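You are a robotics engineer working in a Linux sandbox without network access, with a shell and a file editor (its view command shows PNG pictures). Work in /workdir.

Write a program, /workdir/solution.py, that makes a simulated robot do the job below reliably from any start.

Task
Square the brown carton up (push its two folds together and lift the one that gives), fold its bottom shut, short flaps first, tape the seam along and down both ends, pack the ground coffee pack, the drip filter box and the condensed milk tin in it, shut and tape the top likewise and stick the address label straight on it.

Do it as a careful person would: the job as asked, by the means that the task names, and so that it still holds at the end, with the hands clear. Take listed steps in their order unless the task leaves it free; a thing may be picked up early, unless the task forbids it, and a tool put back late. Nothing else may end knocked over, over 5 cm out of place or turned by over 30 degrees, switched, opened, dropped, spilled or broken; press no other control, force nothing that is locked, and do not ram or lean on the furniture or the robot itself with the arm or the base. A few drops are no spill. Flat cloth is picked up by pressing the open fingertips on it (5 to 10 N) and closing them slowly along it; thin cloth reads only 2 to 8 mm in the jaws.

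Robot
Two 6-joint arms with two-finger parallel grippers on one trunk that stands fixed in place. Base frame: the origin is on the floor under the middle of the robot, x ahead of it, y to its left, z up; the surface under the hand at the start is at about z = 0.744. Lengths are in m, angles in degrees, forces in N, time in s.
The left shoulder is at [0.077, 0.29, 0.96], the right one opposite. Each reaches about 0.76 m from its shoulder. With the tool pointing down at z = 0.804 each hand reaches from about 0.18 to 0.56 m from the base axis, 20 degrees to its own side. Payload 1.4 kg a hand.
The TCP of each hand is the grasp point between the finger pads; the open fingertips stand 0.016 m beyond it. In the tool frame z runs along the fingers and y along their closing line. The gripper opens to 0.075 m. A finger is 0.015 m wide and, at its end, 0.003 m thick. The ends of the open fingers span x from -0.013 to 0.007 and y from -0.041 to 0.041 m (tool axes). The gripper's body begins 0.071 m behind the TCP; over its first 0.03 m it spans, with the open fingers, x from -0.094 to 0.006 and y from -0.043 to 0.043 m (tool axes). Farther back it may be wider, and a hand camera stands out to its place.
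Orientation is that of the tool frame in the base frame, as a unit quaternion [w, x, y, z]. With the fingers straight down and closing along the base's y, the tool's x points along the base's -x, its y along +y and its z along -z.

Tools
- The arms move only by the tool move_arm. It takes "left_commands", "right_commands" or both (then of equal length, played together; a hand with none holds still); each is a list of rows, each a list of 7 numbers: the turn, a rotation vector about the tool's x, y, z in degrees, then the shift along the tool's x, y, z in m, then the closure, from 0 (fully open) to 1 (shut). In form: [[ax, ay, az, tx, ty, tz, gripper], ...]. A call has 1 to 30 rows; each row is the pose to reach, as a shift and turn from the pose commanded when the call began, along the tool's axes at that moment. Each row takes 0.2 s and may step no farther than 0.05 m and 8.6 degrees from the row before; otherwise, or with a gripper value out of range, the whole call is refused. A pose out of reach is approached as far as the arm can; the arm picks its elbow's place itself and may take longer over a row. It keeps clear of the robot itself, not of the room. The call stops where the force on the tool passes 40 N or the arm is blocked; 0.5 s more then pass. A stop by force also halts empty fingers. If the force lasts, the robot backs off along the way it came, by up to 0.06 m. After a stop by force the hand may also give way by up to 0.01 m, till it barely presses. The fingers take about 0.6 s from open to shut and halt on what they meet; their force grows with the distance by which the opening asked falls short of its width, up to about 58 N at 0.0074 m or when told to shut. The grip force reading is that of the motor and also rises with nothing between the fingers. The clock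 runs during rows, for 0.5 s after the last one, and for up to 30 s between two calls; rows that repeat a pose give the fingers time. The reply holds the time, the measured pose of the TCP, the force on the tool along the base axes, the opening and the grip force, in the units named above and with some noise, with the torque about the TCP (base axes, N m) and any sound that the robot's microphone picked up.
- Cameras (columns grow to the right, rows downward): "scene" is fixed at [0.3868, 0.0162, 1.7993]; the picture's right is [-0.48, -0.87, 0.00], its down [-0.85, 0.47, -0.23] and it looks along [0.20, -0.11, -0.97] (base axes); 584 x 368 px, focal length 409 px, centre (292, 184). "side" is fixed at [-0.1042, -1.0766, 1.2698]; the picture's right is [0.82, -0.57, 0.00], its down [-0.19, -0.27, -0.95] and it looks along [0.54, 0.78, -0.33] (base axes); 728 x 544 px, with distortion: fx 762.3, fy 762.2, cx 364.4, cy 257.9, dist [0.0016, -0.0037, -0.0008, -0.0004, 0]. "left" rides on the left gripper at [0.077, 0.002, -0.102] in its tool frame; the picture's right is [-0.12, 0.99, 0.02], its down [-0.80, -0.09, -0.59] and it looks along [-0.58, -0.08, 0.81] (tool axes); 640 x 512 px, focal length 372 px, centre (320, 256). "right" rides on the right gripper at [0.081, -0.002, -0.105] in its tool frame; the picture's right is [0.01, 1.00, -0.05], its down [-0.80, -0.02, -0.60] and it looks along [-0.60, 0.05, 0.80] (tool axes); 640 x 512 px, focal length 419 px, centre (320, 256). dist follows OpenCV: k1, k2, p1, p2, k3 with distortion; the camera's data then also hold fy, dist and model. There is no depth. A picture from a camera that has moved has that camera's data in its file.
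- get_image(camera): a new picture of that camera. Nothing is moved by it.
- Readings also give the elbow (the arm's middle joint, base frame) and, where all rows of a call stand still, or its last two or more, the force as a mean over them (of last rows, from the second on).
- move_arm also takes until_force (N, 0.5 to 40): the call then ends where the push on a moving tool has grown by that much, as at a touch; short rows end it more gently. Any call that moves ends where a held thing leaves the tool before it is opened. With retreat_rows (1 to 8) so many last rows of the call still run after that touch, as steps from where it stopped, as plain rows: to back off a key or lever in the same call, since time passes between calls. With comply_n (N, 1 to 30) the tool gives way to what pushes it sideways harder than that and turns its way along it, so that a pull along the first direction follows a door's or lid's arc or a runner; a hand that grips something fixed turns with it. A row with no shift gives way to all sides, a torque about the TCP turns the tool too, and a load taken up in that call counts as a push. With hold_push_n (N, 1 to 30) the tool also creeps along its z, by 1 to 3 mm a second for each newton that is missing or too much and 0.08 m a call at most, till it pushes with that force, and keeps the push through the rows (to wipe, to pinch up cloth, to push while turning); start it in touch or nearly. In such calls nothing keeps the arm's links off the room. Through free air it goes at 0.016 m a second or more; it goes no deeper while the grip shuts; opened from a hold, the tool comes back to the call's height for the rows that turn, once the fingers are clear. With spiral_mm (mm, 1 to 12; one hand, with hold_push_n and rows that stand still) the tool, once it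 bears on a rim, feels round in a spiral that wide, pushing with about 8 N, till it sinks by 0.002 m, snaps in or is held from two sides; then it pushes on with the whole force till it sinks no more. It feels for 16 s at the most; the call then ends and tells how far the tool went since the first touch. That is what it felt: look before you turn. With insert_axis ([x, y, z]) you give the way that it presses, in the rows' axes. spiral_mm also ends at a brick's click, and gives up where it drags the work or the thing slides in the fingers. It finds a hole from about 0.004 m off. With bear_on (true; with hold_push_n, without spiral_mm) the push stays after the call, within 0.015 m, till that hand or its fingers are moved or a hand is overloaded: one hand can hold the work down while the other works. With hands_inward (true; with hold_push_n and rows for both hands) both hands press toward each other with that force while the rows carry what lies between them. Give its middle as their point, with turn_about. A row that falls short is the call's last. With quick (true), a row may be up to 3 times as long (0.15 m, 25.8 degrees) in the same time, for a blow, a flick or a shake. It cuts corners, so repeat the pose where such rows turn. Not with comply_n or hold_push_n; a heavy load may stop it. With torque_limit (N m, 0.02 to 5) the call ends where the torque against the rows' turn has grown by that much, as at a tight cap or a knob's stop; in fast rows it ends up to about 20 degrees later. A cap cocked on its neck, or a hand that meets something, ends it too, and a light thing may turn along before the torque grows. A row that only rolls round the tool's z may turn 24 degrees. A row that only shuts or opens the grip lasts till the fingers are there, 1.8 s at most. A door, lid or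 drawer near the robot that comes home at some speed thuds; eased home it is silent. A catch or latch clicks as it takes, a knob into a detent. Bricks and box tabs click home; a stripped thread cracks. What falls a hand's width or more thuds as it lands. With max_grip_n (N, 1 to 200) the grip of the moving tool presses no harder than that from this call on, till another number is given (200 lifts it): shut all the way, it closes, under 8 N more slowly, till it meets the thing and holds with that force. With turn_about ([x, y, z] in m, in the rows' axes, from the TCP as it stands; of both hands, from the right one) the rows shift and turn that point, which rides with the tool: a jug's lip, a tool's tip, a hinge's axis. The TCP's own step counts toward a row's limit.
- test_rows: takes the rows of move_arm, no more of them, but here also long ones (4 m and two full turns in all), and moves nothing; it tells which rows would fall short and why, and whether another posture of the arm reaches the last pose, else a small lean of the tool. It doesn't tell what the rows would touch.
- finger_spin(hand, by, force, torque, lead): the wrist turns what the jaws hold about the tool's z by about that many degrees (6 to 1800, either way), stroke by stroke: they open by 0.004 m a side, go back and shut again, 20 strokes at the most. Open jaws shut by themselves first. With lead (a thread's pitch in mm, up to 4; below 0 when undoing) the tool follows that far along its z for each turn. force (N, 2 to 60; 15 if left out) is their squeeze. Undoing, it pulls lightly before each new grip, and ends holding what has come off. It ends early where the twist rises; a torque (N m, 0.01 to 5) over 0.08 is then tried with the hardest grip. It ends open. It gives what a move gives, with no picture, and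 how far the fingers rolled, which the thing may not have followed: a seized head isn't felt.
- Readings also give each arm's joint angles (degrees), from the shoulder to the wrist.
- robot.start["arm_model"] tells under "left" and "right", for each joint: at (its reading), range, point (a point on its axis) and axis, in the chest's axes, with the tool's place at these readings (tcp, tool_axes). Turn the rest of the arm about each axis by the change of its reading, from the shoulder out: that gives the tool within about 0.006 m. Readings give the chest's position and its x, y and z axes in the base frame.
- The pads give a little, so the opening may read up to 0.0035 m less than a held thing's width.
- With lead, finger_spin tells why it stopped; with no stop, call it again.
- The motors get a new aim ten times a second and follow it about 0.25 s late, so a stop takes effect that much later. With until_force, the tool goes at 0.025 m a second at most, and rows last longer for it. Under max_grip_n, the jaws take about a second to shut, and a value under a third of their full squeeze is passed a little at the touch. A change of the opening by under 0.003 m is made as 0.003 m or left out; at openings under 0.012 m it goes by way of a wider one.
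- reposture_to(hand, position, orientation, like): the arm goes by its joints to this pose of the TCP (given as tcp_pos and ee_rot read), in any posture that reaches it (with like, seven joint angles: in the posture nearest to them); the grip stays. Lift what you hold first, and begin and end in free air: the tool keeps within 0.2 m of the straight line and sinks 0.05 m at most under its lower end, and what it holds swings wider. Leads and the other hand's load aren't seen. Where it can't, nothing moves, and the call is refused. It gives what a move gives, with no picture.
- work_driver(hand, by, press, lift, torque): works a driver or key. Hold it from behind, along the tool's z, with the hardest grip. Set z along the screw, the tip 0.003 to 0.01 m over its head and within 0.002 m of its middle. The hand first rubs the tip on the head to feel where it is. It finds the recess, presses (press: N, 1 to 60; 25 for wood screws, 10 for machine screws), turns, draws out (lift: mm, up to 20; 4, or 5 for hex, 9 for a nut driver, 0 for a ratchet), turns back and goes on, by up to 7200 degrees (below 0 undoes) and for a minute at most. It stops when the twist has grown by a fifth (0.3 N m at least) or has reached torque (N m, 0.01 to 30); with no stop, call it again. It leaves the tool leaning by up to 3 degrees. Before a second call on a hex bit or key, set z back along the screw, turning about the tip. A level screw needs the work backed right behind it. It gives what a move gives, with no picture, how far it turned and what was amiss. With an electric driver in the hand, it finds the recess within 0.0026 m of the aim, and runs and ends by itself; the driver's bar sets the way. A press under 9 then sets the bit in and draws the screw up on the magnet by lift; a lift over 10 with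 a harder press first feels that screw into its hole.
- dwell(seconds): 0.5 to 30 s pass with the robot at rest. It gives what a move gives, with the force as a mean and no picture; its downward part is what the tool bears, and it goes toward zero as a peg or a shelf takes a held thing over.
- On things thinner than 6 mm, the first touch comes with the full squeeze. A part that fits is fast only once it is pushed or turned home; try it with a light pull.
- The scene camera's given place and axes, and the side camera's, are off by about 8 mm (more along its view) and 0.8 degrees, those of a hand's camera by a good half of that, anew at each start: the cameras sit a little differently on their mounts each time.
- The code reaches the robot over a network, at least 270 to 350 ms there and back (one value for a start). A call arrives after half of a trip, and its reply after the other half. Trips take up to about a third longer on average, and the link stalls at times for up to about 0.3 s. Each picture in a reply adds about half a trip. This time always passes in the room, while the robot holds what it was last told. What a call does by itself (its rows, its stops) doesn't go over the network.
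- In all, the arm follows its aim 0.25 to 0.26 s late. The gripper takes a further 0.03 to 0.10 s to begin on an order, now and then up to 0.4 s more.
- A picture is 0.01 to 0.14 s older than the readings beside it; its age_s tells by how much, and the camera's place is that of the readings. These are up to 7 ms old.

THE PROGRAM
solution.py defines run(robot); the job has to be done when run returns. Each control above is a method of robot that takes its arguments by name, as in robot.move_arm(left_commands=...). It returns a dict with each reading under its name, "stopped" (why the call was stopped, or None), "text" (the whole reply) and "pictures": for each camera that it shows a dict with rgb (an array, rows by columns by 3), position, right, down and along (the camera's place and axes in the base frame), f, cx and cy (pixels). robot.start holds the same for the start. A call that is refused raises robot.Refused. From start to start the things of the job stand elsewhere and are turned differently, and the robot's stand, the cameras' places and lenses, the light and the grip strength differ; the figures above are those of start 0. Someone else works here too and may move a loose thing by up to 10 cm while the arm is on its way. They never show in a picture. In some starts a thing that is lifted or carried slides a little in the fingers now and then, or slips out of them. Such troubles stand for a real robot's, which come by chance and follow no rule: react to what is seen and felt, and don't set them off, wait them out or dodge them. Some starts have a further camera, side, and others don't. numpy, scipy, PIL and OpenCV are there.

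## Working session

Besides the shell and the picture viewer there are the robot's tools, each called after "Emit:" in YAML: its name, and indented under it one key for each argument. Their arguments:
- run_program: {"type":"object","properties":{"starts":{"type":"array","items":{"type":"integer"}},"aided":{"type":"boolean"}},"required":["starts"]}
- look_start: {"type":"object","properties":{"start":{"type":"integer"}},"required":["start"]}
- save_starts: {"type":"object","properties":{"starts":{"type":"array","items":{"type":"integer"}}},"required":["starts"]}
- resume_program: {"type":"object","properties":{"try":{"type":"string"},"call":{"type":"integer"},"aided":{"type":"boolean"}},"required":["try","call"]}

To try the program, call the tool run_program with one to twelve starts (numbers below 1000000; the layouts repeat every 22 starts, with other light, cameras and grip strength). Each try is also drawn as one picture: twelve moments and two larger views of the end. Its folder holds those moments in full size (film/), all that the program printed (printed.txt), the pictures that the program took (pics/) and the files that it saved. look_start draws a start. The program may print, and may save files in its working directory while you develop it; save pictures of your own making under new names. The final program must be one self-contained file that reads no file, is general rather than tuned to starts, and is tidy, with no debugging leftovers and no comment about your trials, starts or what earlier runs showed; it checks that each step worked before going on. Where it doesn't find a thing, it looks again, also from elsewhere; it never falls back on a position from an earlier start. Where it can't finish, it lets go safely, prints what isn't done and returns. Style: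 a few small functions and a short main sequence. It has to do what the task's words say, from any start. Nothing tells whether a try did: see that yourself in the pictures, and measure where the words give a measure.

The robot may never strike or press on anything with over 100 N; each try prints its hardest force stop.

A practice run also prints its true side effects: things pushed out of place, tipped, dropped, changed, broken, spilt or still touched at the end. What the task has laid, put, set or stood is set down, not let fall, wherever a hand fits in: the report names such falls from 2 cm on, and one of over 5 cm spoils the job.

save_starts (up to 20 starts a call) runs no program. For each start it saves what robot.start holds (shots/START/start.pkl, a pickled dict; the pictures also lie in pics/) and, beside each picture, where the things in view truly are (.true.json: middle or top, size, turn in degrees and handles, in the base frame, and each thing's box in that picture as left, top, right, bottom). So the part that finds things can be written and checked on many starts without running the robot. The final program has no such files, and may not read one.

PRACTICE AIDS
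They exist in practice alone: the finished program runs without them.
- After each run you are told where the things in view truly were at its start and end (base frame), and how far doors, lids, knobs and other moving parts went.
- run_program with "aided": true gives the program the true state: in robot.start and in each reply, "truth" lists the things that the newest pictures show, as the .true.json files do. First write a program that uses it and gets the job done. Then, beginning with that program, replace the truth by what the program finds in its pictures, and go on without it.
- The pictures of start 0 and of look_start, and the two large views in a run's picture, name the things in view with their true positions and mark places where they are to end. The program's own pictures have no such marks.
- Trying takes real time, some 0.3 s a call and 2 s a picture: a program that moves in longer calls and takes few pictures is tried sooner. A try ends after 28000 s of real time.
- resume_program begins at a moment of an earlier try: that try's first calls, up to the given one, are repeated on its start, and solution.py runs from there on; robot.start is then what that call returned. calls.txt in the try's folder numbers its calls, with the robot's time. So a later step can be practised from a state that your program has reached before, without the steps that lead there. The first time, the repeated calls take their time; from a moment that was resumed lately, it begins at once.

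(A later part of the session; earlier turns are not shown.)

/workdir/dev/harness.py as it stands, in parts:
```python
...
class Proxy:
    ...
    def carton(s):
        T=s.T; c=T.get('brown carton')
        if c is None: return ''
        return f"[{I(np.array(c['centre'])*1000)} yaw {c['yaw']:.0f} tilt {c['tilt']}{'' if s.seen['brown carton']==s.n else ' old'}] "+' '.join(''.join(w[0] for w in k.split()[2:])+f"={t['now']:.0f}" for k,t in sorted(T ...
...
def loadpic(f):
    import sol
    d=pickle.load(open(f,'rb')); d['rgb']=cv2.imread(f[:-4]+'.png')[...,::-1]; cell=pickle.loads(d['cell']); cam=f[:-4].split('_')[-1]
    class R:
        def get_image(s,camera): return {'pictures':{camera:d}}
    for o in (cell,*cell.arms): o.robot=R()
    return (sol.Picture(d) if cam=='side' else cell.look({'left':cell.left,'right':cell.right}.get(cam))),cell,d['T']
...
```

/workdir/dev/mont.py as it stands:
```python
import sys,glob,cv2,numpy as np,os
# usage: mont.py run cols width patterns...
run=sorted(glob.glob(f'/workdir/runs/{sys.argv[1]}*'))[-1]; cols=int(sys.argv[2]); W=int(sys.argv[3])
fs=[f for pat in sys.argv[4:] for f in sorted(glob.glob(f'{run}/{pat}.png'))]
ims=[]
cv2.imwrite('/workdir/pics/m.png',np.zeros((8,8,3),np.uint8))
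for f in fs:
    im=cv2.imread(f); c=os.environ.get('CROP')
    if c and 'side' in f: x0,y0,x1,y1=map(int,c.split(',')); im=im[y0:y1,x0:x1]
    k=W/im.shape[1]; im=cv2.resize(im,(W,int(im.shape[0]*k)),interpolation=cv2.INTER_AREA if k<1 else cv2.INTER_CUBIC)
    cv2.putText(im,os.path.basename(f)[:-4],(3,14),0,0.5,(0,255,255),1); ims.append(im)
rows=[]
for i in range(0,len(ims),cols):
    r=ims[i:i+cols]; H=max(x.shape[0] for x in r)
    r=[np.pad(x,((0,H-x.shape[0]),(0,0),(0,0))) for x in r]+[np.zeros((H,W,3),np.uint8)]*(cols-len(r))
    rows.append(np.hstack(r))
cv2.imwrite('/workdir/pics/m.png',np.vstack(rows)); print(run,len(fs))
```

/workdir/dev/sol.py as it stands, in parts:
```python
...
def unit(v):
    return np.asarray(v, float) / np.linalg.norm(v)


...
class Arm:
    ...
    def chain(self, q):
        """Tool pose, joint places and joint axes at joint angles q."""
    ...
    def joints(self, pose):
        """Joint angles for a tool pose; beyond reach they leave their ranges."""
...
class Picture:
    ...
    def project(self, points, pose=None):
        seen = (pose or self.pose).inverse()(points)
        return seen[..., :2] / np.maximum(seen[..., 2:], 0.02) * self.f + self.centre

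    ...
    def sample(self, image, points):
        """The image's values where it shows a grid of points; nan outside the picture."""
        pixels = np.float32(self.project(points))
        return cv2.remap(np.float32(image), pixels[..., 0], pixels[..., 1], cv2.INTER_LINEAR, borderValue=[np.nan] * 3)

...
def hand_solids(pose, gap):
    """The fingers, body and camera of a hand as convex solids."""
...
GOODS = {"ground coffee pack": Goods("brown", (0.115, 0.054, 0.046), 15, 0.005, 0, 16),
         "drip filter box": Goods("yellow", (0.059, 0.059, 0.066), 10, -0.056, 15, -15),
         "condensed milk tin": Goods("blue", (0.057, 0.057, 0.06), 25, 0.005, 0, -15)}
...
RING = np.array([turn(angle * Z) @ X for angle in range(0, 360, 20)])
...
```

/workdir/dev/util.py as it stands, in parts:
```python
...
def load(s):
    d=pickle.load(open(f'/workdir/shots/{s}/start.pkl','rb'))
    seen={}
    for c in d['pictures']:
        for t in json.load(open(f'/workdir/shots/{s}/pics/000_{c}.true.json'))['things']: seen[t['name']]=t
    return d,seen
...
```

```bash
cd /workdir; cat src/k_tape.py src/l_pack.py src/m_label.py src/n_main.py src/z_dev.py; cat dev/harness.py; cat dev/b.sh
```

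```text
# ---------------------------------------------------------------- taping

ROLLER = 0.0125
SHUT_BOX = np.array([0.1118, 0.0768, 0.002])  # half length, half width and top of the shut carton


def tape_seam(cell, held):
    """Rolls tape up the right end, along the seam and down the left end, while the left hand holds the carton."""
    (left, right), box = cell.arms, cell.carton
    end, _, top = SHUT_BOX

    def at(x, z, facing, lean, force, off=0.0):
        """The aim that presses the roller on the point (x, z) of a face turned `facing` degrees from the top."""
        normal = turn(facing * Y) @ Z
        gun = Pose([x, 0, z] + (ROLLER + off) * normal, turn(-lean * Y) @ axes(-Y, -Z))
        return right.pressing(box @ gun @ held, -force * box.R @ normal, held.inverse().p)

    right.fly(at(end, 0.06, 90, 15, 0, 0.08), at(end, -0.068, 90, 15, 0, 0.03))
    SNAP('i')
    heard = right.go(at(end, -0.068, 90, 15, 0), at(end, -0.068, 90, 15, 6), at(end, -0.012, 90, 15, 6),
                     *[at(end, top, facing, 15, 1) for facing in (90, 60, 30, 0)],
                     at(end - 0.01, top, 0, 15, 7), at(0.025, top, 0, 5, 7), speed=0.035)
    SNAP('j')
    expect("rip" in heard, "no tape came off the roll")
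    hold = box @ placing(POINT, np.array([-0.06, 0.055, top]), axes(turn(-52 * Z) @ turn(-68 * Y) @ -Z, -Z))
    left.go(*stroke(box, PRESS_TILT, (-0.04, 0.004), (-0.07, 0.03)), SHUT, hold + 0.03 * Z, speed=0.1)
    left.go(hold, left.pressing(hold, -15 * Z), speed=0.05)
    SNAP('k')
    right.go(at(-0.04, top, 0, 35, 7), at(0.01 - end, top, 0, 52, 7), speed=0.035, spin=20)
    SNAP('l')
    right.go(at(-end, top, 0, 53, 3), at(-end - 0.03, top, 0, 53, 0), at(-end, -0.028, -90, 53, 0, 0.018),
             at(-end, -0.028, -90, 53, 0), at(-end, -0.028, -90, 53, 5), speed=0.035)
    right.go(at(-end, -0.07, -90, 53, 5), speed=0.035)
    SNAP('n')
    right.go(at(-end, -0.072, -90, 45, 4), at(-end, -0.072, -90, 40, 0), speed=0.05, spin=15)
    right.go(at(-end, -0.06, -90, 35, 0, 0.04), at(-end, 0.06, -90, 25, 0, 0.06), speed=0.08, spin=20)
    SNAP('o')
    left.go(hold, hold + 0.04 * Z + 0.05 * box.R[:, 1])
    cell.park(left)
    right.go(at(0.1, top, 0, 15, 0, 0.07), at(end, 0.06, 90, 15, 0, 0.08))


def fetch_gun(cell, depth):
    """Has a look at the shut carton and takes up the gun for taping; returns the hand's pose on it."""
    gun = insist(bring_gun, cell, "gun rest")
    locate_carton(cell, carton_shape(depth, 90, 90))
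    held = take_gun(cell, gun, GUN_GRIPS[0])
    lift(cell.right, depth + 0.06)
    return held


def shut_and_tape(cell, end, depth):
    """Shuts and tapes the upper end of the carton; tells whether it stays shut."""
    shut(cell, end, depth)
    MARK('shut_' + end)
    cell.left.busy = True
    held = cell.held = insist(fetch_gun, cell, depth)
    cell.left.busy = False
    bear_down(cell)
    tape_seam(cell, held)
    set_down(cell.right, cell.stations["gun rest"] @ held, depth + 0.06)
    locate_carton(cell, carton_shape(depth, 90, 90))
    cell.slant = {"front": 0, "back": 0}
    return True


# ---------------------------------------------------------------- packing

FLOOR = 0.0075


def stow(cell, name, grip):
    """Takes one of the goods with the right hand and sets it down in the carton."""
    arm, goods, thing = cell.right, GOODS[name], cell.things[name]
    tilt = turn(goods.across * X) @ turn(goods.along * Y) @ DOWN
    foot = (Pose(R=tilt) @ grip.inverse())(box_corners(*np.outer(thing.half, (-1, 1))))[:, 2].min()

    def over(share, height):
        """Tool pose with the thing's foot at this height over the table, that share of the way to its wall."""
        place = (goods.place * (0.5 + share / 2), share * y, cell.table + height - foot - cell.carton.p[2])
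        return arm.eased(cell.carton @ Pose(place, tilt))

    pick_goods(cell, arm, name, grip)
    y = np.sign(goods.across) * (0.056 - arm.gap / 2)
    lift(arm, 0.21)
    arm.fly(over(0.3, 0.21), speed=0.12)
    expect_unmoved(cell, carton_shape(SHORT))
    arm.go(over(0.3, 0.15), over(0.5, 0.1), over(1, 0.058), speed=0.08)
    arm.go(over(1, FLOOR), speed=0.04)
    SNAP('s')
    expect(arm.gap > 0.03 and arm.pose.p[2] < arm.aim.p[2] + 0.018, f"the {name} did not reach the carton's floor")
    arm.origin = None
    del cell.things[name]
    arm.go(*[max(1 - (arm.gap + 0.012) / OPENING, OPEN)] * 2, over(0.8, 0.05), speed=0.06)
    arm.go(over(0.3, 0.12), over(0.3, 0.19))


def pack(cell, name):
    """Brings one of the goods within the right hand's reach, or into the carton; tells whether it is in."""
    if name not in cell.things:
        return True
    locate_carton(cell, carton_shape(SHORT))
    thing = find_goods(cell, name)
    obstacles, grips = cell.obstacles(name), top_grips(thing, [(GOODS[name].along, 0)])

    def best_grip(place):
        return best_of(grips, lambda grip: grip_merit(cell, cell.right, place @ grip, obstacles))

    grip, merit = best_grip(thing.pose)
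    if merit > 0:
        stow(cell, name, grip)
    elif not shift_goods(cell, name, lambda place: best_grip(place)[1]):
        raise Failed(f"the {name} cannot be brought within reach")
    return name not in cell.things


# ---------------------------------------------------------------- labelling

LABEL_PLACE = level(0, 0.03, 0.002, -90)


def laying(box, way, angle, up=0.0):
    """The left hand as it holds the label, raised by an angle, with its far end over its place."""
    return box @ LABEL_PLACE @ placing(POINT, [0, 0.057, up] - 0.099 * turn(-angle * X) @ Y, turn(-27 * X) @ axes(Y, way * X))


def peel_label(cell):
    """Pinches the label's free end and draws it off the feeder; returns which way round the hand is."""
    left, label = cell.left, find_label(cell)
    grips = [(label @ Pose((0, -0.056, 0), turn(-tilt * X) @ axes(Y, way * X)), way) for tilt in (25, 30, 35, 40) for way in (-1, 1)]
    others = cell.obstacles("feeder")
    (grip, way), merit = best_of(grips, lambda pair: min(grip_merit(cell, left, pair[0], others), 0.6, reach_merit(
        cell, left, laying(cell.carton, pair[1], 35, 0.04), laying(cell.carton, pair[1], 4))))
    NOTE("label grip", way, merit)
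    left.fly(left.eased(grip @ Pose(-0.07 * Z) + 0.08 * Z), 0.5)
    shift = left.settle(grip @ Pose(-0.05 * Z))
    seen, _, quality = match([cell.look(left), cell.look()], label_shape, [[label]])
    CLOSE(label, seen, quality)
    expect(seen.distance(label)[0] < 0.02, "the label has been moved")
    left.go(grip + shift + 0.003 * Z, SHUT, SHUT, speed=0.04, max_grip_n=200)
    back = -0.03 * label.R[:, 1]
    left.go(left.aim + back + 0.01 * Z, left.aim + 2 * back + 0.07 * Z, speed=0.03)
    SNAP('v')
    lift(left, 0.08)
    return way


def dab(cell, x, y):
    """Presses the right fingertips on a point of the carton's top."""
    right = cell.right
    above, touching = map(right.eased, stroke(cell.carton, RIGHT_TILT, (x, 0.025), (x, 0.004), y=y))
    return [above, touching, right.pressing(touching, -5 * Z), touching, above]


def stick_label(cell):
    """Lays the label on the carton and presses it on; tells whether it is seen to lie straight there."""
    left, right = cell.arms
    locate_carton(cell, carton_shape(SHORT, 90, 90))
    place = cell.carton @ LABEL_PLACE
    seen, _, quality = match([cell.look(), cell.look(right)], lambda: label_shape()[:1], [[place]])
    CLOSE(place, seen, quality)
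    if quality > 0.3 and seen.distance(place)[0] < 0.06:
        if seen.distance(place)[1] > 8:
            print("The label does not lie straight.")
        return True
    way, box = peel_label(cell), cell.carton
    left.fly(laying(box, way, 35, 0.04), speed=0.12)
    SNAP('w')
    left.go(*[laying(box, way, angle) for angle in (35, 25, 15, 8, 4)], speed=0.03)
    above, *press, lifted, _ = dab(cell, 0.04, 0.03)
    right.fly(above + 0.04 * Z, SHUT)
    right.go(*press, speed=0.04)
    SNAP('x')
    left.go(0.85, 0.85, left.aim - 0.04 * box.R[:, 0], speed=0.03)
    cell.park(left)
    right.go(lifted, above, *[pose for x in (0.04, 0, -0.045) for y in (0.008, 0.052) for pose in dab(cell, x, y)], speed=0.06)
    lift(right, 0.08)
    return False


# ---------------------------------------------------------------- the job

def clear_away(cell, name, zones):
    """Moves one of the goods out of the zones; tells whether it needs no moving, or cannot be moved."""
    thing = find_goods(cell, name)
    foot = thing.pose.inverse()(thing.foot())
    return clearance(thing.foot(), zones) > 0.008 or not shift_goods(cell, name, lambda place: min(
        clearance(place(foot), zones) / 0.03 - 0.3, 1.3 - 2 * np.linalg.norm(place.p[:2] - [0.4, 0.1])))


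def look_around(cell):
    calibrate(cell)
    MARK('cal')
    map_table(cell)
    find_label(cell)
    for name in GOODS:
        find_goods(cell, name)
    cell.stations["gun home"] = find_gun(cell)
    return True


def make_room(cell):
    """Clears the middle of the table and slides the flat carton there."""
    zones = plan_stations(cell)
    squaring = [zone.at(level(0.43, -0.13, cell.table, -95)) for zone in (FLAT, SQUARING_HANDS)]
    cell.stations["gun rest"], _ = plan_gun_rest(cell, cell.stations["gun home"], [*zones, *squaring, cell.things["carton"]])
    insist(bring_gun, cell, "gun rest")
    flat, _ = plan_squaring(cell)
    zones += squaring_zones(cell, flat)
    for name in GOODS:
        if clearance(cell.things[name].foot(), zones) < 0.008:
            insist(clear_away, cell, name, zones)
    MARK('cleared')
    return insist(drag_flat, cell, flat)


def make_way(cell):
    """Slides the parcel off the gun's own place; tells whether that is free."""
    shape, home = carton_shape(SHORT, 90, 90), GUN.at(cell.stations["gun home"])
    locate_carton(cell, shape)
    if clearance(cell.things["carton"].foot(), [home]) > 0.03:
        return True
    goal, _ = best_of(places((0.34, 0.48, 0.02), (-0.22, 0, 0.02), cell.table, (-100, -60, 10)),
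                      lambda foot: min(clearance(FOOTPRINT.at(foot).foot(), [home, *cell.obstacles("carton")]) / 0.07,
                                       cell.inboard(foot.p) / 0.09, 1.2 - np.linalg.norm((foot.p - cell.carton.p)[:2])),
                      lambda foot: min(reach_merit(cell, arm, *poses) + 0.5 for arm, poses in clasp(cell, foot, (0, 0.08, 0.03, 0)).items()))
    slide(cell, goal, 0, 0.075, shape)
    move(clasp(cell, goal, (0, 0.075, 0, 9), (0, 0.075, 0, 0), (0, 0.08, 0.03, 0), (0, 0.17, 0.05, 0)), speed=0.09)
    return False


def job():
    """The steps in their order: what each does, its function and its arguments."""
    return [("finding the things", look_around),
            ("making room", make_room),
            ("squaring the carton up", square_up, cycle((0.007, 0.009, 0.005))),
            ("standing it on its top", stand_up, "fold bottom", LONG),
            ("shutting and taping its bottom", shut_and_tape, "bottom", LONG),
            ("laying it down", tip_over),
            ("standing it on its bottom", stand_up, "pack", SHORT),
            *[(f"packing the {name}", pack, name) for name in GOODS],
            ("shutting and taping its top", shut_and_tape, "top", SHORT),
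            ("sticking the label on", stick_label),
            ("freeing the tape gun's place", make_way),
            ("putting the tape gun back", bring_gun, "gun home")]


def run(robot):
    cell, steps = Cell(robot), job()
    try:
        while steps:
            _, step, *args = steps[0]
            insist(step, cell, *args)
            del steps[0]
    except (Failed, robot.Refused) as trouble:
        print(f"Not done: {', '.join(step[0] for step in steps)} ({trouble}).")
        cell.left.busy = False
        retreat(cell)
    with suppress(Stopped):
        cell.park()


def SNAP(*a): pass
def MARK(*a): pass
def SEEN(*a): pass
def CLOSE(*a): pass
def NOTE(*a): pass
"""dev only: logging proxy, checkpoints"""
import pickle,glob,os,sys,time,numpy as np,cv2
np.set_printoptions(precision=3,suppress=True,linewidth=200)
def I(v): return ','.join(str(int(round(x))) for x in v)
LOG=[None]
def log(*a):
    with open('log.txt','a') as f: print(*a,file=f)
class Proxy:
    def __init__(s,robot):
        s.r=robot; s.start=robot.start; s.Refused=robot.Refused; s.n=0; s.T={}; s.cell=None; s.tag='p'; s.gauge=None; s.seen={}
        s.upd(robot.start); s.cams=['side']
    def upd(s,r):
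        for t in r.get('truth',[]): s.T[t['name']]=t; s.seen[t['name']]=s.n
    def __getattr__(s,name):
        if name.startswith('__') or name=='dry': raise AttributeError(name)
        def f(**kw):
            s.save(s.n); s.n+=1; r=getattr(s.r,name)(**kw); s.upd(r)
            if name=='get_image':
                c=kw['camera']; p=r['pictures'][c]; fn=f'{s.n:03d}_{s.tag}_{c}'
                cv2.imwrite(fn+'.png',p['rgb'][...,::-1])
                pickle.dump(dict({k:v for k,v in p.items() if k!='rgb'},T=dict(s.T),cell=s.dump()),open(fn+'.pkl','wb'))
            else:
                L=[]
                for a in (s.cell.arms if s.cell else []):
                    h=a.side
                    if h+'_tcp_pos' in r:
                        a.note(r); e=''
                        if h+'_commands' in kw:
                            row=kw[h+'_commands'][-1]; from sol import turn,turn_of
                            w=a.chain(a.wanted)[0]; e=f"d={I((a.reading.p-w.p)*1000)}/{w.distance(a.reading)[1]:.0f}"
                            if not r['stopped']:
                                with open('stiff.txt','a') as fh: print(a.sign,*a.joints(a.command@type(a.command)(row[3:6],turn(row[:3]))),*a.joints(a.reading),*a.force,*r.get(h+'_torque',[0,0,0]),file=fh)
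                        if e or kw.get('hand')==h: L.append(f"{h[0]} {I(a.pose.p*1000)} {e} F={I(a.force)} g={a.gap*1000:.0f}")
                extra=[l for l in r['text'].split('\n') if l and not l.startswith(('time_s','left_','right_','chest','left joints allow','right joints allow','stops so far'))]
                log(f"#{s.n}"+('' if name=='move_arm' else ' '+name[:5]),' | '.join(L),*[x.replace(' hand out of reach, approached as far as the arm can',' OOR')[:130] for x in extra])
            return r
        return f
    def dump(s):
        c=s.cell
        if c is None: return None
        for o in (c,*c.arms): o.robot=None
        b=pickle.dumps(c)
        for o in (c,*c.arms): o.robot=s
        return b
    def save(s,name):
        os.makedirs('st',exist_ok=True); pickle.dump(dict(cell=s.dump(),n=s.n,T=s.T,gauge=s.gauge),open(f'st/state_{name}.pkl','wb'))
    def mark(s,name): s.save(name); s.save(s.n); log('MARK',name,s.n)
    def snap(s,tag,*cams):
        s.tag=tag
        for c in cams or ('side' if 'side' in s.cams else 'scene',):
            try: s.get_image(camera=c)
            except s.Refused:
                if not cams and not hasattr(s,'dry') and c=='side': s.cams=[]; s.get_image(camera='scene')
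        s.tag='p'; log('  ',tag,s.carton())
    def carton(s):
        T=s.T; c=T.get('brown carton')
        if c is None: return ''
        return f"[{I(np.array(c['centre'])*1000)} yaw {c['yaw']:.0f} tilt {c['tilt']}{'' if s.seen['brown carton']==s.n else ' old'}] "+' '.join(''.join(w[0] for w in k.split()[2:])+f"={t['now']:.0f}" for k,t in sorted(T.items()) if 'now' in t and abs(t['now'])>1 and not(abs(t['now']-90)<.6 and ('bottom' in k or 'wall' in k)) and s.seen.get(k)==s.n and 'back wall' not in k and not('right wall' in k and s.seen.get('brown carton left wall')==s.n))
def begin(robot,state=None):
    import sol
    p=Proxy(robot)
    if state:
        run,name=state
        if '_' not in run: run+='_'+os.getcwd().split('_')[-1]
        d=pickle.load(open(sorted(glob.glob(f'/workdir/runs/{run}*/**/state_{name}.pkl',recursive=True))[-1],'rb'))
        p.cell=pickle.loads(d['cell']); p.n=d['n']; p.T={**d['T'],**p.T}; p.gauge=d['gauge']; p.seen={k:0 for k in p.T}
        for o in (p.cell,*p.cell.arms): o.robot=p
        for a in p.cell.arms: a.pair=p.cell.arms
    else: p.cell=sol.Cell(p)
    return p,p.cell
def loadpic(f):
    import sol
    d=pickle.load(open(f,'rb')); d['rgb']=cv2.imread(f[:-4]+'.png')[...,::-1]; cell=pickle.loads(d['cell']); cam=f[:-4].split('_')[-1]
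    class R:
        def get_image(s,camera): return {'pictures':{camera:d}}
    for o in (cell,*cell.arms): o.robot=R()
    return (sol.Picture(d) if cam=='side' else cell.look({'left':cell.left,'right':cell.right}.get(cam))),cell,d['T']
def flat_pose(p,c):
    import sol; from util import flat_truth
    t=p.T['brown carton']; return sol.level(*t['centre'][:2],c.table,t['yaw'])
def hold(p,arm,pose,force=(0,0,0),n=1):
    pass
def rest_of(fn,after,**v):
    import inspect,textwrap,sol
    src=inspect.getsource(fn); head=src[src.index('\n')+1:]; i=head.index(after); i=head.index('\n',i)+1
    import re
    defs=''.join(re.findall(r'    def .*\n(?:(?:        .*)?\n)+',head[:i]))
    exec('def _f():\n'+defs+head[i:]+'\n_f()',dict(vars(sol),**v))

def hooks(p,c):
    import sol
    def seen(name,pose,form,q):
        t=p.T.get(name); e='?'
        if t and 'carton' not in name: e=I((pose.p-t['centre']-p.gauge)[:2]*1000)+'/'+I([sol.wrap(sol.heading(pose.R[:,0])-t['yaw'],90)])+('' if p.n-p.seen[name]<3 else ' old')+(' true '+I(np.array(t['size'])*1000) if len(form) else '')
        if 'carton' in name and 'brown carton back wall' in p.T:
            m=(np.array(p.T['brown carton']['centre'])+p.T['brown carton back wall']['centre'])/2+p.gauge
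            e=I((pose([.075*np.sin(np.radians(90-p.T.get('brown carton left wall',{'now':88})['now'])),0,-.0505])-m)@pose.R*1000)+'/'+I([sol.wrap(sol.heading(pose.R[:,0])-p.T['brown carton']['yaw'],180)])+' '+p.carton()
        log('  SEEN',name[:6],I(pose.p[:2]*1000),I([sol.heading(pose.R[:,0])]),I(np.array(form)*(1 if 'carton' in name else 1000)),f'q={q:.2f} err',e)
    sol.CLOSE=lambda a,b,q:log('  CLOSE',I((b.p-a.p)[:2]*1000),I([a.distance(b)[1]]),f'q={q:.2f}')
    sol.SEEN=seen; sol.SNAP=p.snap; sol.MARK=p.mark
def gauge(p,c):
    t=p.T.get('brown carton')
    p.gauge=c.carton.p-[*t['centre'][:2],t['foot_top_z'][0]] if t else np.zeros(3); log('gauge',I(p.gauge*1000))

def guarded(p,f):
    import sol,traceback
    try: f()
    except sol.Failed as e: log('FAILED',e); print('FAILED',e)
    except Exception: log('FAILED',traceback.format_exc()[-900:]); print('CRASH')
    p.mark('end')

NAMES='seen room tube inverted bottom lying upright coffee drip tin top label way home'.split()
def drive(robot,state=None,first='seen',last='home',snaps=True,pre=None,tries=7):
    """runs the job's steps first..last (named by the mark that follows them)"""
    import sol
    p,c=begin(robot,state); hooks(p,c)
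    def mark(n):
        if n=='cal': gauge(p,c)
        p.mark(n)
    sol.MARK=mark; sol.NOTE=lambda *a:log('  NOTE',*[round(x,3) if isinstance(x,float) else x for x in a])
    def snap(t):
        if not snaps or (snaps is not True and t not in snaps): return
        p.snap(t)
        if t in 'ijklno' and 'red tape gun' in p.T:
            from exp import rep; log('     ',rep(p,c))
    sol.SNAP=snap
    def job():
        if pre: pre(p,c)
        for n,(_,step,*args) in list(zip(NAMES,sol.job()))[NAMES.index(first):NAMES.index(last)+1]:
            sol.insist(step,c,*args,tries=tries if n in ('bottom','top') else 7); p.mark(n)
    guarded(p,job)
#!/bin/bash
# build dev/sol.py from src; with stdin text -> experiment solution.py
cd /workdir; cat src/*.py > dev/sol.py
if [ "$1" = x ]; then { echo "import sys; sys.path.insert(0,'/workdir/dev')"; echo "for m in ('sol','harness','exp','stub'): sys.modules.pop(m,None)"; echo "from sol import *"; echo "from harness import *"; cat; } > solution.py; fi
```

```bash
cd /workdir; ls runs/070_start42 | grep -E '^(37[0-9]|38[0-9])' | grep png; python3 dev/mont.py 070 3 1800 '374_*' '382_*' '383_*' '384_*' '387_*' '399_*'
```

```text
371_p_scene.png
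374_s_side.png
378_p_scene.png
379_p_left.png
380_p_right.png
382_p_scene.png
383_p_left.png
384_p_right.png
387_p_left.png
/workdir/runs/070_start42 6
```

View /workdir/pics/m.png

```text
read_image /workdir/pics/m.png failed: ret.returncode=1, ret.stderr=b'convert: the picture is 5400x2880 pixels; each side may be at most 4096\n'
```

```bash
cd /workdir; python3 dev/mont.py 070 3 600 '374_*' '382_*' '383_*' '384_*' '387_*' '399_*'
```

```text
/workdir/runs/070_start42 6
```

View /workdir/pics/m.png

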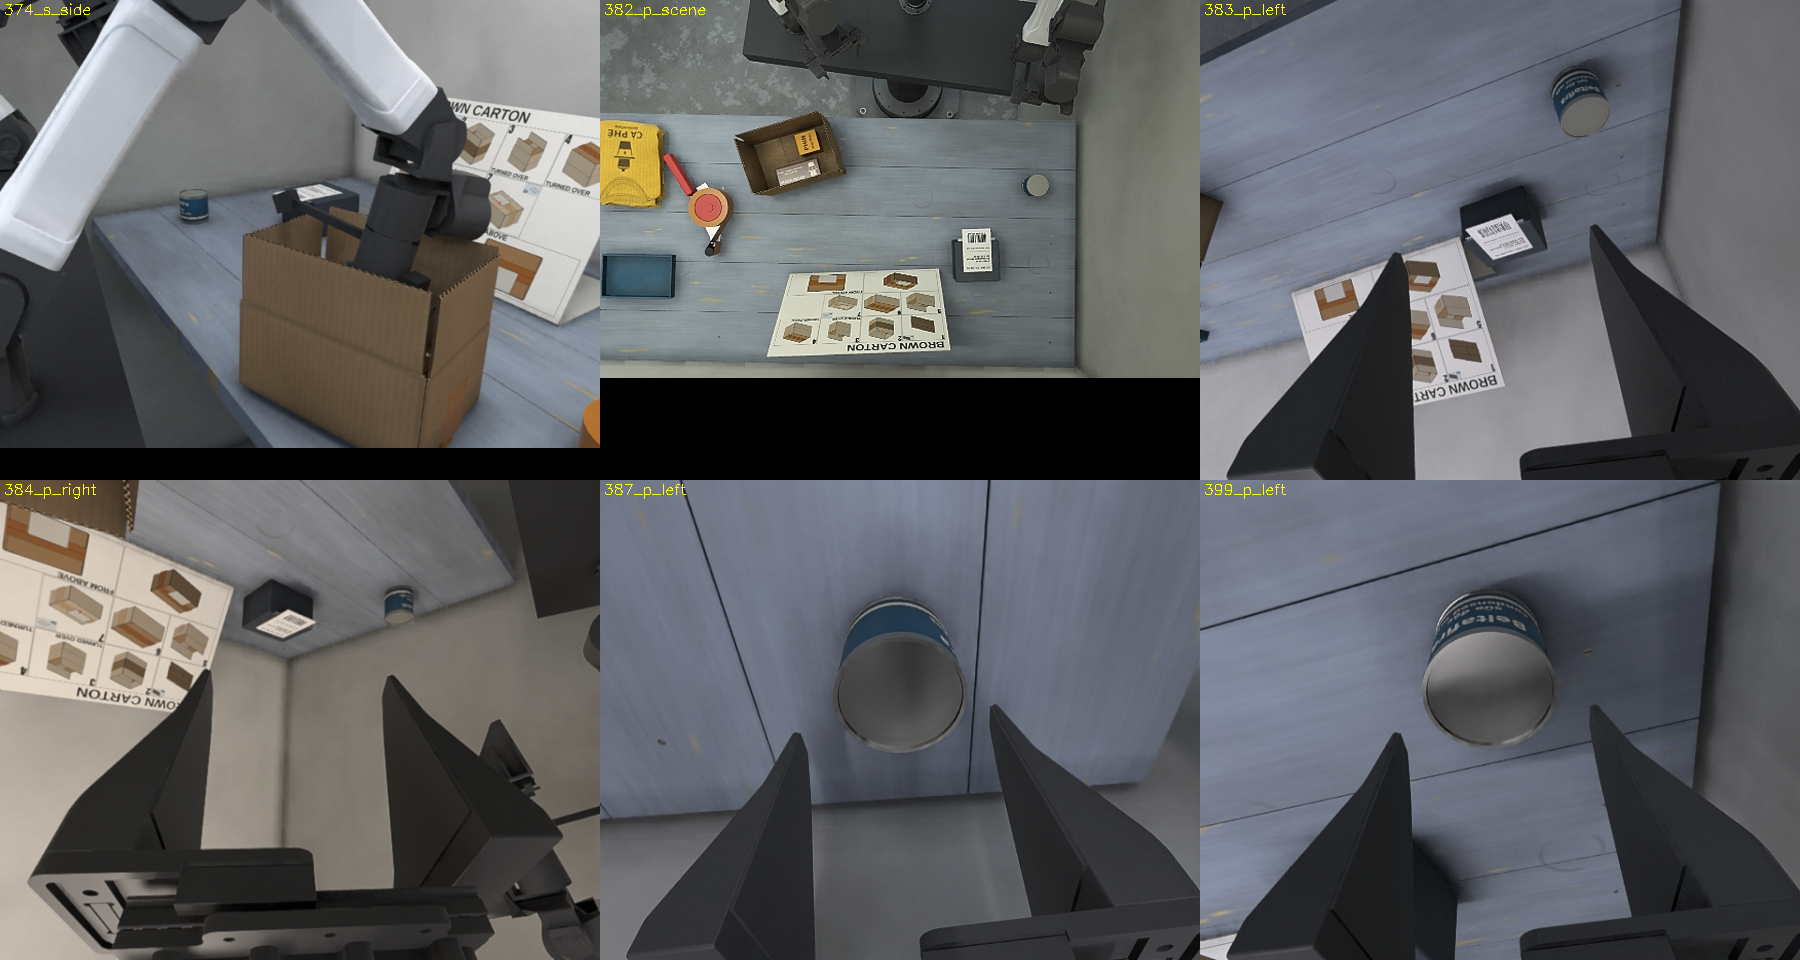

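```bash
cd /workdir/dev; cat p1.py | head -40; cat > t1.py <<'E'
from sol import *; from harness import loadpic; import glob
for f in sorted(glob.glob('/workdir/runs/070_start42/*_p_left.pkl'))[-22:]:
    pic,c,T=loadpic(f)
    t=T['condensed milk tin']; p=np.array(t['centre'])+[0.004,0.002,0.03]
    g=p+np.mgrid[-0.015:0.016:0.005,-0.015:0.016:0.005,0:1].T[0]
    s=pic.sample(pic.shades,g).reshape(-1,3)
    g2=p-0.06*Z+RING[None]*0.07
    s2=pic.sample(pic.shades,g2).reshape(-1,3)
    print(f[-16:],np.nanpercentile(s,[10,90],axis=0).T.round(2).tolist(),np.nanpercentile(s2,[10,50,90],axis=0).T.round(2).tolist())
E
python3 t1.py 2>&1 | sed 's/0000[0-9]*//g; s/9999[0-9]*//g' | cut -c1-220
```

```text
import sys; sys.path.insert(0,'/workdir/dev')
from sol import *; from util import *; from harness import *
def pics(run,pat):
    fs=sorted(glob.glob(f'/workdir/runs/{run}/{pat}.pkl')); out=[loadpic(f) for f in fs]; c,T=out[-1][1:]
    return [o[0] for o in out],[f[:-4].split('_')[-1] for f in fs],c,T
def draw(pic,items):
    im=np.uint8(pic.rgb.clip(0,255))[...,::-1].copy()
    for pose,parts in items:
        for _,co,_ in parts: cv2.polylines(im,[np.int32(cv2.convexHull(np.float32(pic.project(pose(co))))*16)],True,(0,255,0),1,cv2.LINE_AA,4)
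    return im
if __name__=='__main__':
  for s in (0,1,5,13):
    P,cams,c,T=pics(f'060_start{s}','*_s_*'); off=c.carton.p-flat_truth(T)[0]
    tone={k:tone_of([p for p,n in zip(P,cams) if n==k],c.carton) for k in cams}
    for p,n in zip(P,cams): p.shades-=tone[n]
    items=[]; t0=time.time()
    for n,col,form in (('ground coffee pack','brown',(.115,.053,.047)),('drip filter box','yellow',(.06,.06,.064)),('condensed milk tin','blue',(.057,.057,.057)),('red tape gun','red',()),('address label','white',(0,))):
        V=P[:3] if col!='red' else [P[0],P[3],P[4]]
        sh={'red':gun_shape,'white':label_shape}.get(col) or goods_shape(col)
        if col=='red': G=[g@Pose((.105,-.059,-.027)) for g in spots(V,col,c.table+.056,lambda g:g[...,1]<0,range(0,360,15))]
        elif col=='white': G=spots(V,col,c.table+.075,lambda g:(g[...,1]>-.2)&(g[...,0]<.73),range(-150,-20,30))
        else: G=[g-.03*Z for g in spots(V,col,c.table+.03,lambda g:(g[...,1]>-.15)&(g[...,0]<.7),range(0,180,30))]
        pose,f,q=match(V,sh,G,form,.008); t=T[n]; items.append((pose,sh(*f)))
        ce=lambda pose:I(((pose([-.141,.05,0]) if col=='red' else pose.p)-t['centre']-off)[:2]*1000)+'/'+I([wrap(heading(pose.R[:,0])-t['yaw'],90)])
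        single=[match([v],lambda:sh(*f),[pose]) for v in V]
        print(s,n[:6],ce(pose),'size',I(f*1000),'true',I(np.array(t['size'])*1000),f'q={q:.2f}','|',*[f'{ce(x[0])}({x[2]:.1f})' for x in single])
    print('t',time.time()-t0)
    if s==13: cv2.imwrite('/workdir/pics/m.png',np.hstack([cv2.resize(draw(P[0],items),(812,512)),draw(P[1],items),draw(P[2],items)]))
numpy/lib/_nanfunctions_impl.py:1617: RuntimeWarning: All-NaN slice encountered
  return fnb._ureduce(a,
2/362_p_left.pkl [[0.2, 0.21], [-0.03, -0.02], [-0.4, -0.36]] [[-0.02, -0.01, 0.2], [-0.07, -0.06, -0.02], [-0.46, -0.37, -0.29]]
2/379_p_left.pkl [[nan, nan], [nan, nan], [nan, nan]] [[nan, nan, nan], [nan, nan, nan], [nan, nan, nan]]
2/383_p_left.pkl [[0.2, 0.21], [-0.03, -0.02], [-0.3, -0.26]] [[-0.02, -0.01, 0.2], [-0.07, -0.06, -0.02], [-0.35, -0.27, -0.18]]
2/387_p_left.pkl [[0.18, 0.19], [-0.04, -0.02], [-0.79, -0.52]] [[-0.02, -0.01, 0.19], [-0.07, -0.06, -0.03], [-0.52, -0.16, -0.07]]
2/391_p_left.pkl [[nan, nan], [nan, nan], [nan, nan]] [[nan, nan, nan], [nan, nan, nan], [nan, nan, nan]]
2/395_p_left.pkl [[0.2, 0.21], [-0.03, -0.02], [-0.27, -0.23]] [[-0.01, -0.01, 0.2], [-0.07, -0.06, -0.02], [-0.31, -0.23, -0.15]]
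2/399_p_left.pkl [[0.18, 0.2], [-0.04, -0.02], [-0.7, -0.42]] [[-0.02, -0.01, 0.04], [-0.07, -0.06, -0.05], [-0.65, -0.18, -0.08]]
2/404_p_left.pkl [[nan, nan], [nan, nan], [nan, nan]] [[nan, nan, nan], [nan, nan, nan], [nan, nan, nan]]
2/408_p_left.pkl [[0.2, 0.21], [-0.03, -0.02], [-0.32, -0.27]] [[-0.02, -0.01, 0.21], [-0.07, -0.06, -0.02], [-0.36, -0.28, -0.2]]
2/412_p_left.pkl [[0.18, 0.2], [-0.04, -0.02], [-0.79, -0.52]] [[-0.02, -0.01, 0.06], [-0.07, -0.06, -0.04], [-0.74, -0.27, -0.16]]
2/417_p_left.pkl [[nan, nan], [nan, nan], [nan, nan]] [[nan, nan, nan], [nan, nan, nan], [nan, nan, nan]]
2/421_p_left.pkl [[0.2, 0.21], [-0.03, -0.02], [-0.27, -0.22]] [[-0.02, -0.01, 0.2], [-0.07, -0.06, -0.02], [-0.32, -0.23, -0.15]]
2/425_p_left.pkl [[0.18, 0.2], [-0.04, -0.02], [-0.75, -0.48]] [[-0.02, -0.01, 0.07], [-0.07, -0.06, -0.04], [-0.65, -0.25, -0.15]]
2/430_p_left.pkl [[nan, nan], [nan, nan], [nan, nan]] [[nan, nan, nan], [nan, nan, nan], [nan, nan, nan]]
2/434_p_left.pkl [[0.2, 0.21], [-0.02, -0.02], [-0.3, -0.26]] [[-0.02, -0.01, 0.21], [-0.07, -0.06, -0.03], [-0.35, -0.27, -0.18]]
2/438_p_left.pkl [[0.19, 0.2], [-0.04, -0.02], [-0.75, -0.42]] [[-0.01, -0.01, 0.06], [-0.07, -0.06, -0.04], [-0.67, -0.2, -0.1]]
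2/443_p_left.pkl [[nan, nan], [nan, nan], [nan, nan]] [[nan, nan, nan], [nan, nan, nan], [nan, nan, nan]]
2/447_p_left.pkl [[0.2, 0.21], [-0.03, -0.02], [-0.3, -0.25]] [[-0.01, -0.01, 0.21], [-0.07, -0.06, -0.02], [-0.36, -0.26, -0.18]]
2/451_p_left.pkl [[0.18, 0.2], [-0.04, -0.02], [-0.79, -0.51]] [[-0.02, -0.01, 0.04], [-0.07, -0.06, -0.05], [-0.72, -0.24, -0.15]]
2/456_p_left.pkl [[nan, nan], [nan, nan], [nan, nan]] [[nan, nan, nan], [nan, nan, nan], [nan, nan, nan]]
2/460_p_left.pkl [[0.2, 0.21], [-0.02, -0.02], [-0.35, -0.3]] [[-0.01, -0.01, 0.2], [-0.07, -0.06, -0.02], [-0.4, -0.31, -0.23]]
2/464_p_left.pkl [[0.18, 0.2], [-0.04, -0.03], [-0.58, -0.43]] [[-0.02, -0.01, 0.13], [-0.07, -0.06, -0.04], [-0.46, -0.17, -0.07]]
```

```bash
cd /workdir/dev; ls; cat exp.py; cat > t2.py <<'E'
from sol import *; from harness import loadpic; import glob,pickle
pic,c,T=loadpic('/workdir/runs/070_start42/374_s_side.pkl')
a=c.right; pose=a.pose; _,pl,di=a.chain(a.joints(pose))
im=cv2.resize(cv2.imread('/workdir/runs/070_start42/374_s_side.png'),None,fx=3,fy=3)
def P(x): return np.int32((pic.project(x-[.004,.002,0])+.5)*3)
ax=-di[4]; u=unit(np.cross(ax,Z)); v=np.cross(ax,u)
for d in (0.04,0.095):
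    cv2.polylines(im,[P(pl[4]+ax*d+0.033*(RING[:,:1]*u+RING[:,1:2]*v))],True,(0,255,0),1)
for s in hand_solids(pose,a.gap): cv2.polylines(im,[cv2.convexHull(P(s))],True,(0,255,255),1)
cv2.polylines(im,[P(pl[1:])],False,(255,0,255),1)
cv2.polylines(im,[P(c.carton(np.array([(-.11,-.075,.076),(.11,-.075,.076),(.11,.075,.076),(-.11,.075,.076)])))],True,(255,255,0),1)
cv2.imwrite('/workdir/pics/m.png',im[150:1150,800:2000])
L=pickle.load(open('lay.pkl','rb'))
for k in sorted(L):
    T=L[k][1] if isinstance(L[k],tuple) else L[k]
    try: print(k,*[np.int32(np.array(T[n]['size'])*1000+.5) for n in GOODS])
    except Exception as e: print(type(L[k]),e); break
E
python3 t2.py
```

```text
__pycache__
b.sh
cal.pkl
cal1.py
cal1b.py
cal2.pkl
cal2.py
cal2_a.pkl
cal2b.py
cal3.py
cal4.py
cal5.py
cal_a.pkl
dry.py
dry2.py
ed.py
exp.py
harness.py
lay.pkl
lg.sh
lib.py
mont.py
ov.py
p1.py
p2.py
p3.py
p4.py
p5.py
s1.py
s2.py
s20.py
s21.py
s22.py
s23.py
s24.py
s25.py
s26.py
s3.py
s4.py
s5.py
s6.py
s7.py
s8.py
s9.py
show.sh
sol.py
stub.py
sum.sh
t1.py
t2.py
tips.py
tr.py
util.py
from sol import *
def grip(beta,u=-0.2,w=0,f=1): b=np.radians(beta); return Pose([u,0.032,w],axes([np.sin(b),0,-np.cos(b)],-f*X))
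def gun(P,d,l): l=np.radians(l); u=-np.cos(l)*Z-np.sin(l)*d; v=-d*np.cos(l)+Z*np.sin(l); return Pose(P,np.stack([u,v,np.cross(u,v)],1))

HALF=np.array([0.1118,0.0505,0.0768]); FLAP=0.076
def resting(c,K,bottom=0.127):
    corners=box_corners((0,),(-bottom,0.127),(-HALF[2],HALF[2]))
    return K+(c.table-K(corners)[:,2].min())*Z
def clasp(arm,angle,lam=40,back=0.01):
    n=arm.sign*X; d=turn(-angle*X)@Y; l=np.radians(lam)
    return placing([-0.008,0,TIP],HALF[0]*n-back*d,axes(-n*np.cos(l)+d*np.sin(l),n))
def carry(c,K0,K1,bottom=0.127,F=7,log=print):
    path=[resting(c,K0.toward(K1,s),bottom)+min(s,1-s,0.1)*0.12*Z for s in np.linspace(0,1,11)]
    m,angle=max((min(a.margin(*[K@clasp(a,an) for K in path[::2]]) for a in c.arms),an) for an in range(-180,180,5))
    log('carry',m,angle)
    at=lambda a,K,out=0:K@Pose(out*a.sign*X)@clasp(a,angle)
    move({a:[OPEN,*a.swing(a.solve(at(a,path[0],0.035)+0.1*Z))] for a in c.arms})
    move({a:[at(a,path[0],0.03),at(a,path[0],0.015)] for a in c.arms},speed=0.1)
    press=lambda a,K:a.pressing(at(a,K),-F*a.sign*K.R[:,0])
    move({a:[at(a,path[0]),press(a,path[0])] for a in c.arms},speed=0.03)
    move({a:[press(a,K) for K in path[1:]] for a in c.arms},speed=0.08,spin=20)
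    move({a:[at(a,path[-1]),at(a,path[-1],0.03)] for a in c.arms},speed=0.04)
    move({a:[at(a,path[-1],0.04)+0.05*Z] for a in c.arms})
def tube_truth(p):
    T=p.T; f=np.array(T['brown carton']['centre']); b=np.array(T['brown carton back wall']['centre'])
    return (f+b)/2
def pinch(al,bend,f,x=0,depth=0.025):
    hinge=Pose([x,-0.0505,0.075],turn(bend*X))   # bend>0: inward ; f=+1 camera toward +x
    return hinge@Pose([0,-0.076+depth,0],axes(turn(-al*Z)@Y,f*X))

from scipy.spatial import ConvexHull
from functools import lru_cache
@lru_cache(None)
def hand_faces(gap): return [ConvexHull(s).equations for s in hand_solids(Pose(),gap)]
def clear0(arm,pose,gap,points,fingers=True):
    local=pose.inverse()(points)
    d=[(local@f[:,:3].T+f[:,3]).max(1).min() for f in hand_faces(gap)[0 if fingers else 2:]]
    _,places,dirs=arm.chain(arm.joints(pose)); places[5]-=0.075*arm.sign*dirs[4]
    for a,b in zip(places[2:],places[3:]):
        t=np.clip((points-a)@(b-a)/((b-a)@(b-a)),0,1)
        d.append(np.linalg.norm(points-a-t[:,None]*(b-a),axis=1).min()-0.038)
    return min(d)
def panel(pose,w,h,step=0.012):
    u,v=np.meshgrid(np.linspace(-w/2,w/2,int(w/step)+2),np.linspace(0,h,int(abs(h)/step)+2))
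    return pose(np.c_[u.ravel(),0*u.ravel(),v.ravel()])
# hinge frames in the box frame B (origin middle of opening at long hinge height): y inward, z up
HINGE={'front':level(0,-0.075,0,0),'right':level(0.11,0,-0.0035,90),'back':level(0,0.075,0,180),'left':level(-0.11,0,-0.0035,-90)}
def flap(B,name,a): return B@HINGE[name]@Pose(R=turn(-a*X))
def box_points(B,**angles):
    P=[panel(B@h,0.22 if k in('front','back') else 0.15,-0.17) for k,h in HINGE.items()]
    return np.concatenate(P+[panel(flap(B,k,a),0.216 if k in('front','back') else 0.144,0.076) for k,a in angles.items()])
def hand_points(arm,pose,gap):
    out=[]
    _,places,dirs=arm.chain(arm.joints(pose)); places[5]-=0.075*arm.sign*dirs[4]
    ball=0.038*np.array([unit(v) for v in box_corners(*[(-1,0,1)]*3) if v.any()])
    for a,b in zip(places[2:],places[3:]): out+=[x+ball for x in np.linspace(a,b,5)]
    for s in hand_solids(pose,gap): out+=[s[:,None]*t+s[None]*(1-t) for t in (0.25,0.5)]
    return np.concatenate([o.reshape(-1,3) for o in out])

def beads(a,b,r,n): return np.c_[np.linspace(a,b,n),np.full(n,r)]
HANDB=np.array([[.088,0,-.117,.022],[.04,0,-.125,.012],[-.044,0,-.085,.05],[-.03,0,-.045,.035],[-.012,0,-.015,.02],[-.003,0,.008,.01]])
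def balls(arm,pose):
    _,P,D=arm.chain(arm.joints(pose))
    return np.concatenate([beads(P[1],P[2],.045,8),beads(P[2],P[3],.042,8),beads(P[3],P[4],.042,3),beads(P[4],P[4]-.075*arm.sign*D[4],.042,3),beads(P[4],pose([-.044,0,-.12]),.042,2),np.c_[pose(HANDB[:,:3]),HANDB[:,3]]])
GUNB=np.r_[beads([-.29,.032,0],[-.17,.032,0],.02,5),[[-.105,.059,0,.056],[-.04,.015,0,.03],[0,0,0,.02]]]
def gunballs(G): return np.c_[G(GUNB[:,:3]),GUNB[:,3]]
from scipy.spatial.distance import cdist
def gapb(A,B): return (cdist(A[:,:3],B[:,:3])-A[:,3:]-B[:,3]).min()
def mg(arm,*poses):
    q=np.array([arm.joints(p) for p in poses]); return min((q-JOINT_LOW).min(),(JOINT_HIGH-q).min())
def ideal():
    import pickle
    c=pickle.loads(pickle.load(open('/workdir/runs/045_start3/st/state_229.pkl','rb'))['cell'])
    for a in c.arms: a.error=np.zeros(17)
    return c

POINT=np.array([-0.003,0,TIP])
def tipat(point,R): return placing(POINT,point,R)
def rest(c,box,depth): return box+(c.table-box(box_corners((0,),(-.077,.077),(-depth,FLAP)))[:,2].min())*Z
def true_box(p,c,depth=None):
    T=p.T; t=T['brown carton']; yaw=wrap(t['yaw']+70,180)-70; m=level(*t['centre'],yaw)([0,0.075*(0 if not depth else 1 if depth>.15 else -1),0])
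    if depth: return level(m[0],m[1],c.table+depth,yaw)
    return level(m[0],m[1],c.table+.077,yaw)@Pose([0,-.0505,0],turn(90*X))
def stand_up(c,box,goal,depth,p=None):
    L=c.left
    def held(b,bend): return b@HINGE['back']@Pose([0.01,0,0.051],turn(bend*X)@axes([-0.78,0,-1],X))
    P=held(box,18)
    path=[held(rest(c,box.toward(goal,s),depth)+min(s,0.2)*0.1*Z,18*(1-s)) for s in np.linspace(0.1,1,10)]
    if p: print([round(L.margin(x)) for x in [P@Pose(-0.05*Z),P]+path])
    L.fly(P@Pose(-0.06*Z)+0.06*Z,OPEN,P@Pose(-0.06*Z)); L.go(P,SHUT,SHUT,speed=0.08,max_grip_n=30)
    L.go(*path,speed=0.1,spin=25); L.go(held(goal,0),speed=0.04)
def tg(arm,*poses): return min(min(TRUNK.distance(b[None,:3])-b[3] for b in balls(arm,p)[8:]) for p in poses)
def true_gun(p,c): t=p.T['red tape gun']; return level(*t['centre'][:2],c.table+.029,t['yaw'])@Pose([.141,-.05,0])
def rep(p,c):
    from harness import I
    G=c.right.pose@c.held.inverse(); g=p.T['red tape gun']; B=c.carton
    return f"roller {I(B.inverse()(G.p)*1000)} axis {I(G.R[:,2]@B.R*57)} lean {np.degrees(np.arctan2(*(G.R[:,0]@B.R*[1,0,-1])[::2])):.0f} gun err {I((g['centre']-G([-0.141,0.05,0]))@B.R*1000)}"
0 [107  52  43] [58 58 67] [55 55 56]
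1 [108  52  43] [58 58 68] [53 53 54]
2 [106  52  45] [58 58 73] [56 56 57]
3 [120  59  41] [56 56 70] [56 56 57]
4 [117  57  40] [59 59 66] [60 60 61]
5 [110  53  45] [56 56 70] [54 54 55]
6 [124  61  43] [53 53 69] [57 57 58]
7 [109  53  42] [61 61 67] [62 62 63]
8 [122  60  45] [60 60 71] [61 61 62]
9 [117  57  40] [55 55 64] [59 59 60]
10 [108  53  41] [54 54 63] [54 54 55]
11 [109  53  45] [61 61 72] [55 55 56]
12 [108  53  44] [56 56 66] [60 60 61]
13 [108  52  39] [57 57 66] [57 57 58]
14 [113  55  43] [61 61 72] [59 59 60]
15 [110  54  44] [61 61 68] [59 59 60]
16 [120  58  42] [57 57 66] [61 61 62]
17 [109  53  39] [55 55 65] [59 59 60]
18 [109  53  41] [56 56 64] [53 53 54]
19 [121  59  39] [57 57 72] [55 55 56]
20 [123  60  41] [57 57 68] [59 59 60]
21 [123  60  41] [53 53 69] [57 57 58]
```

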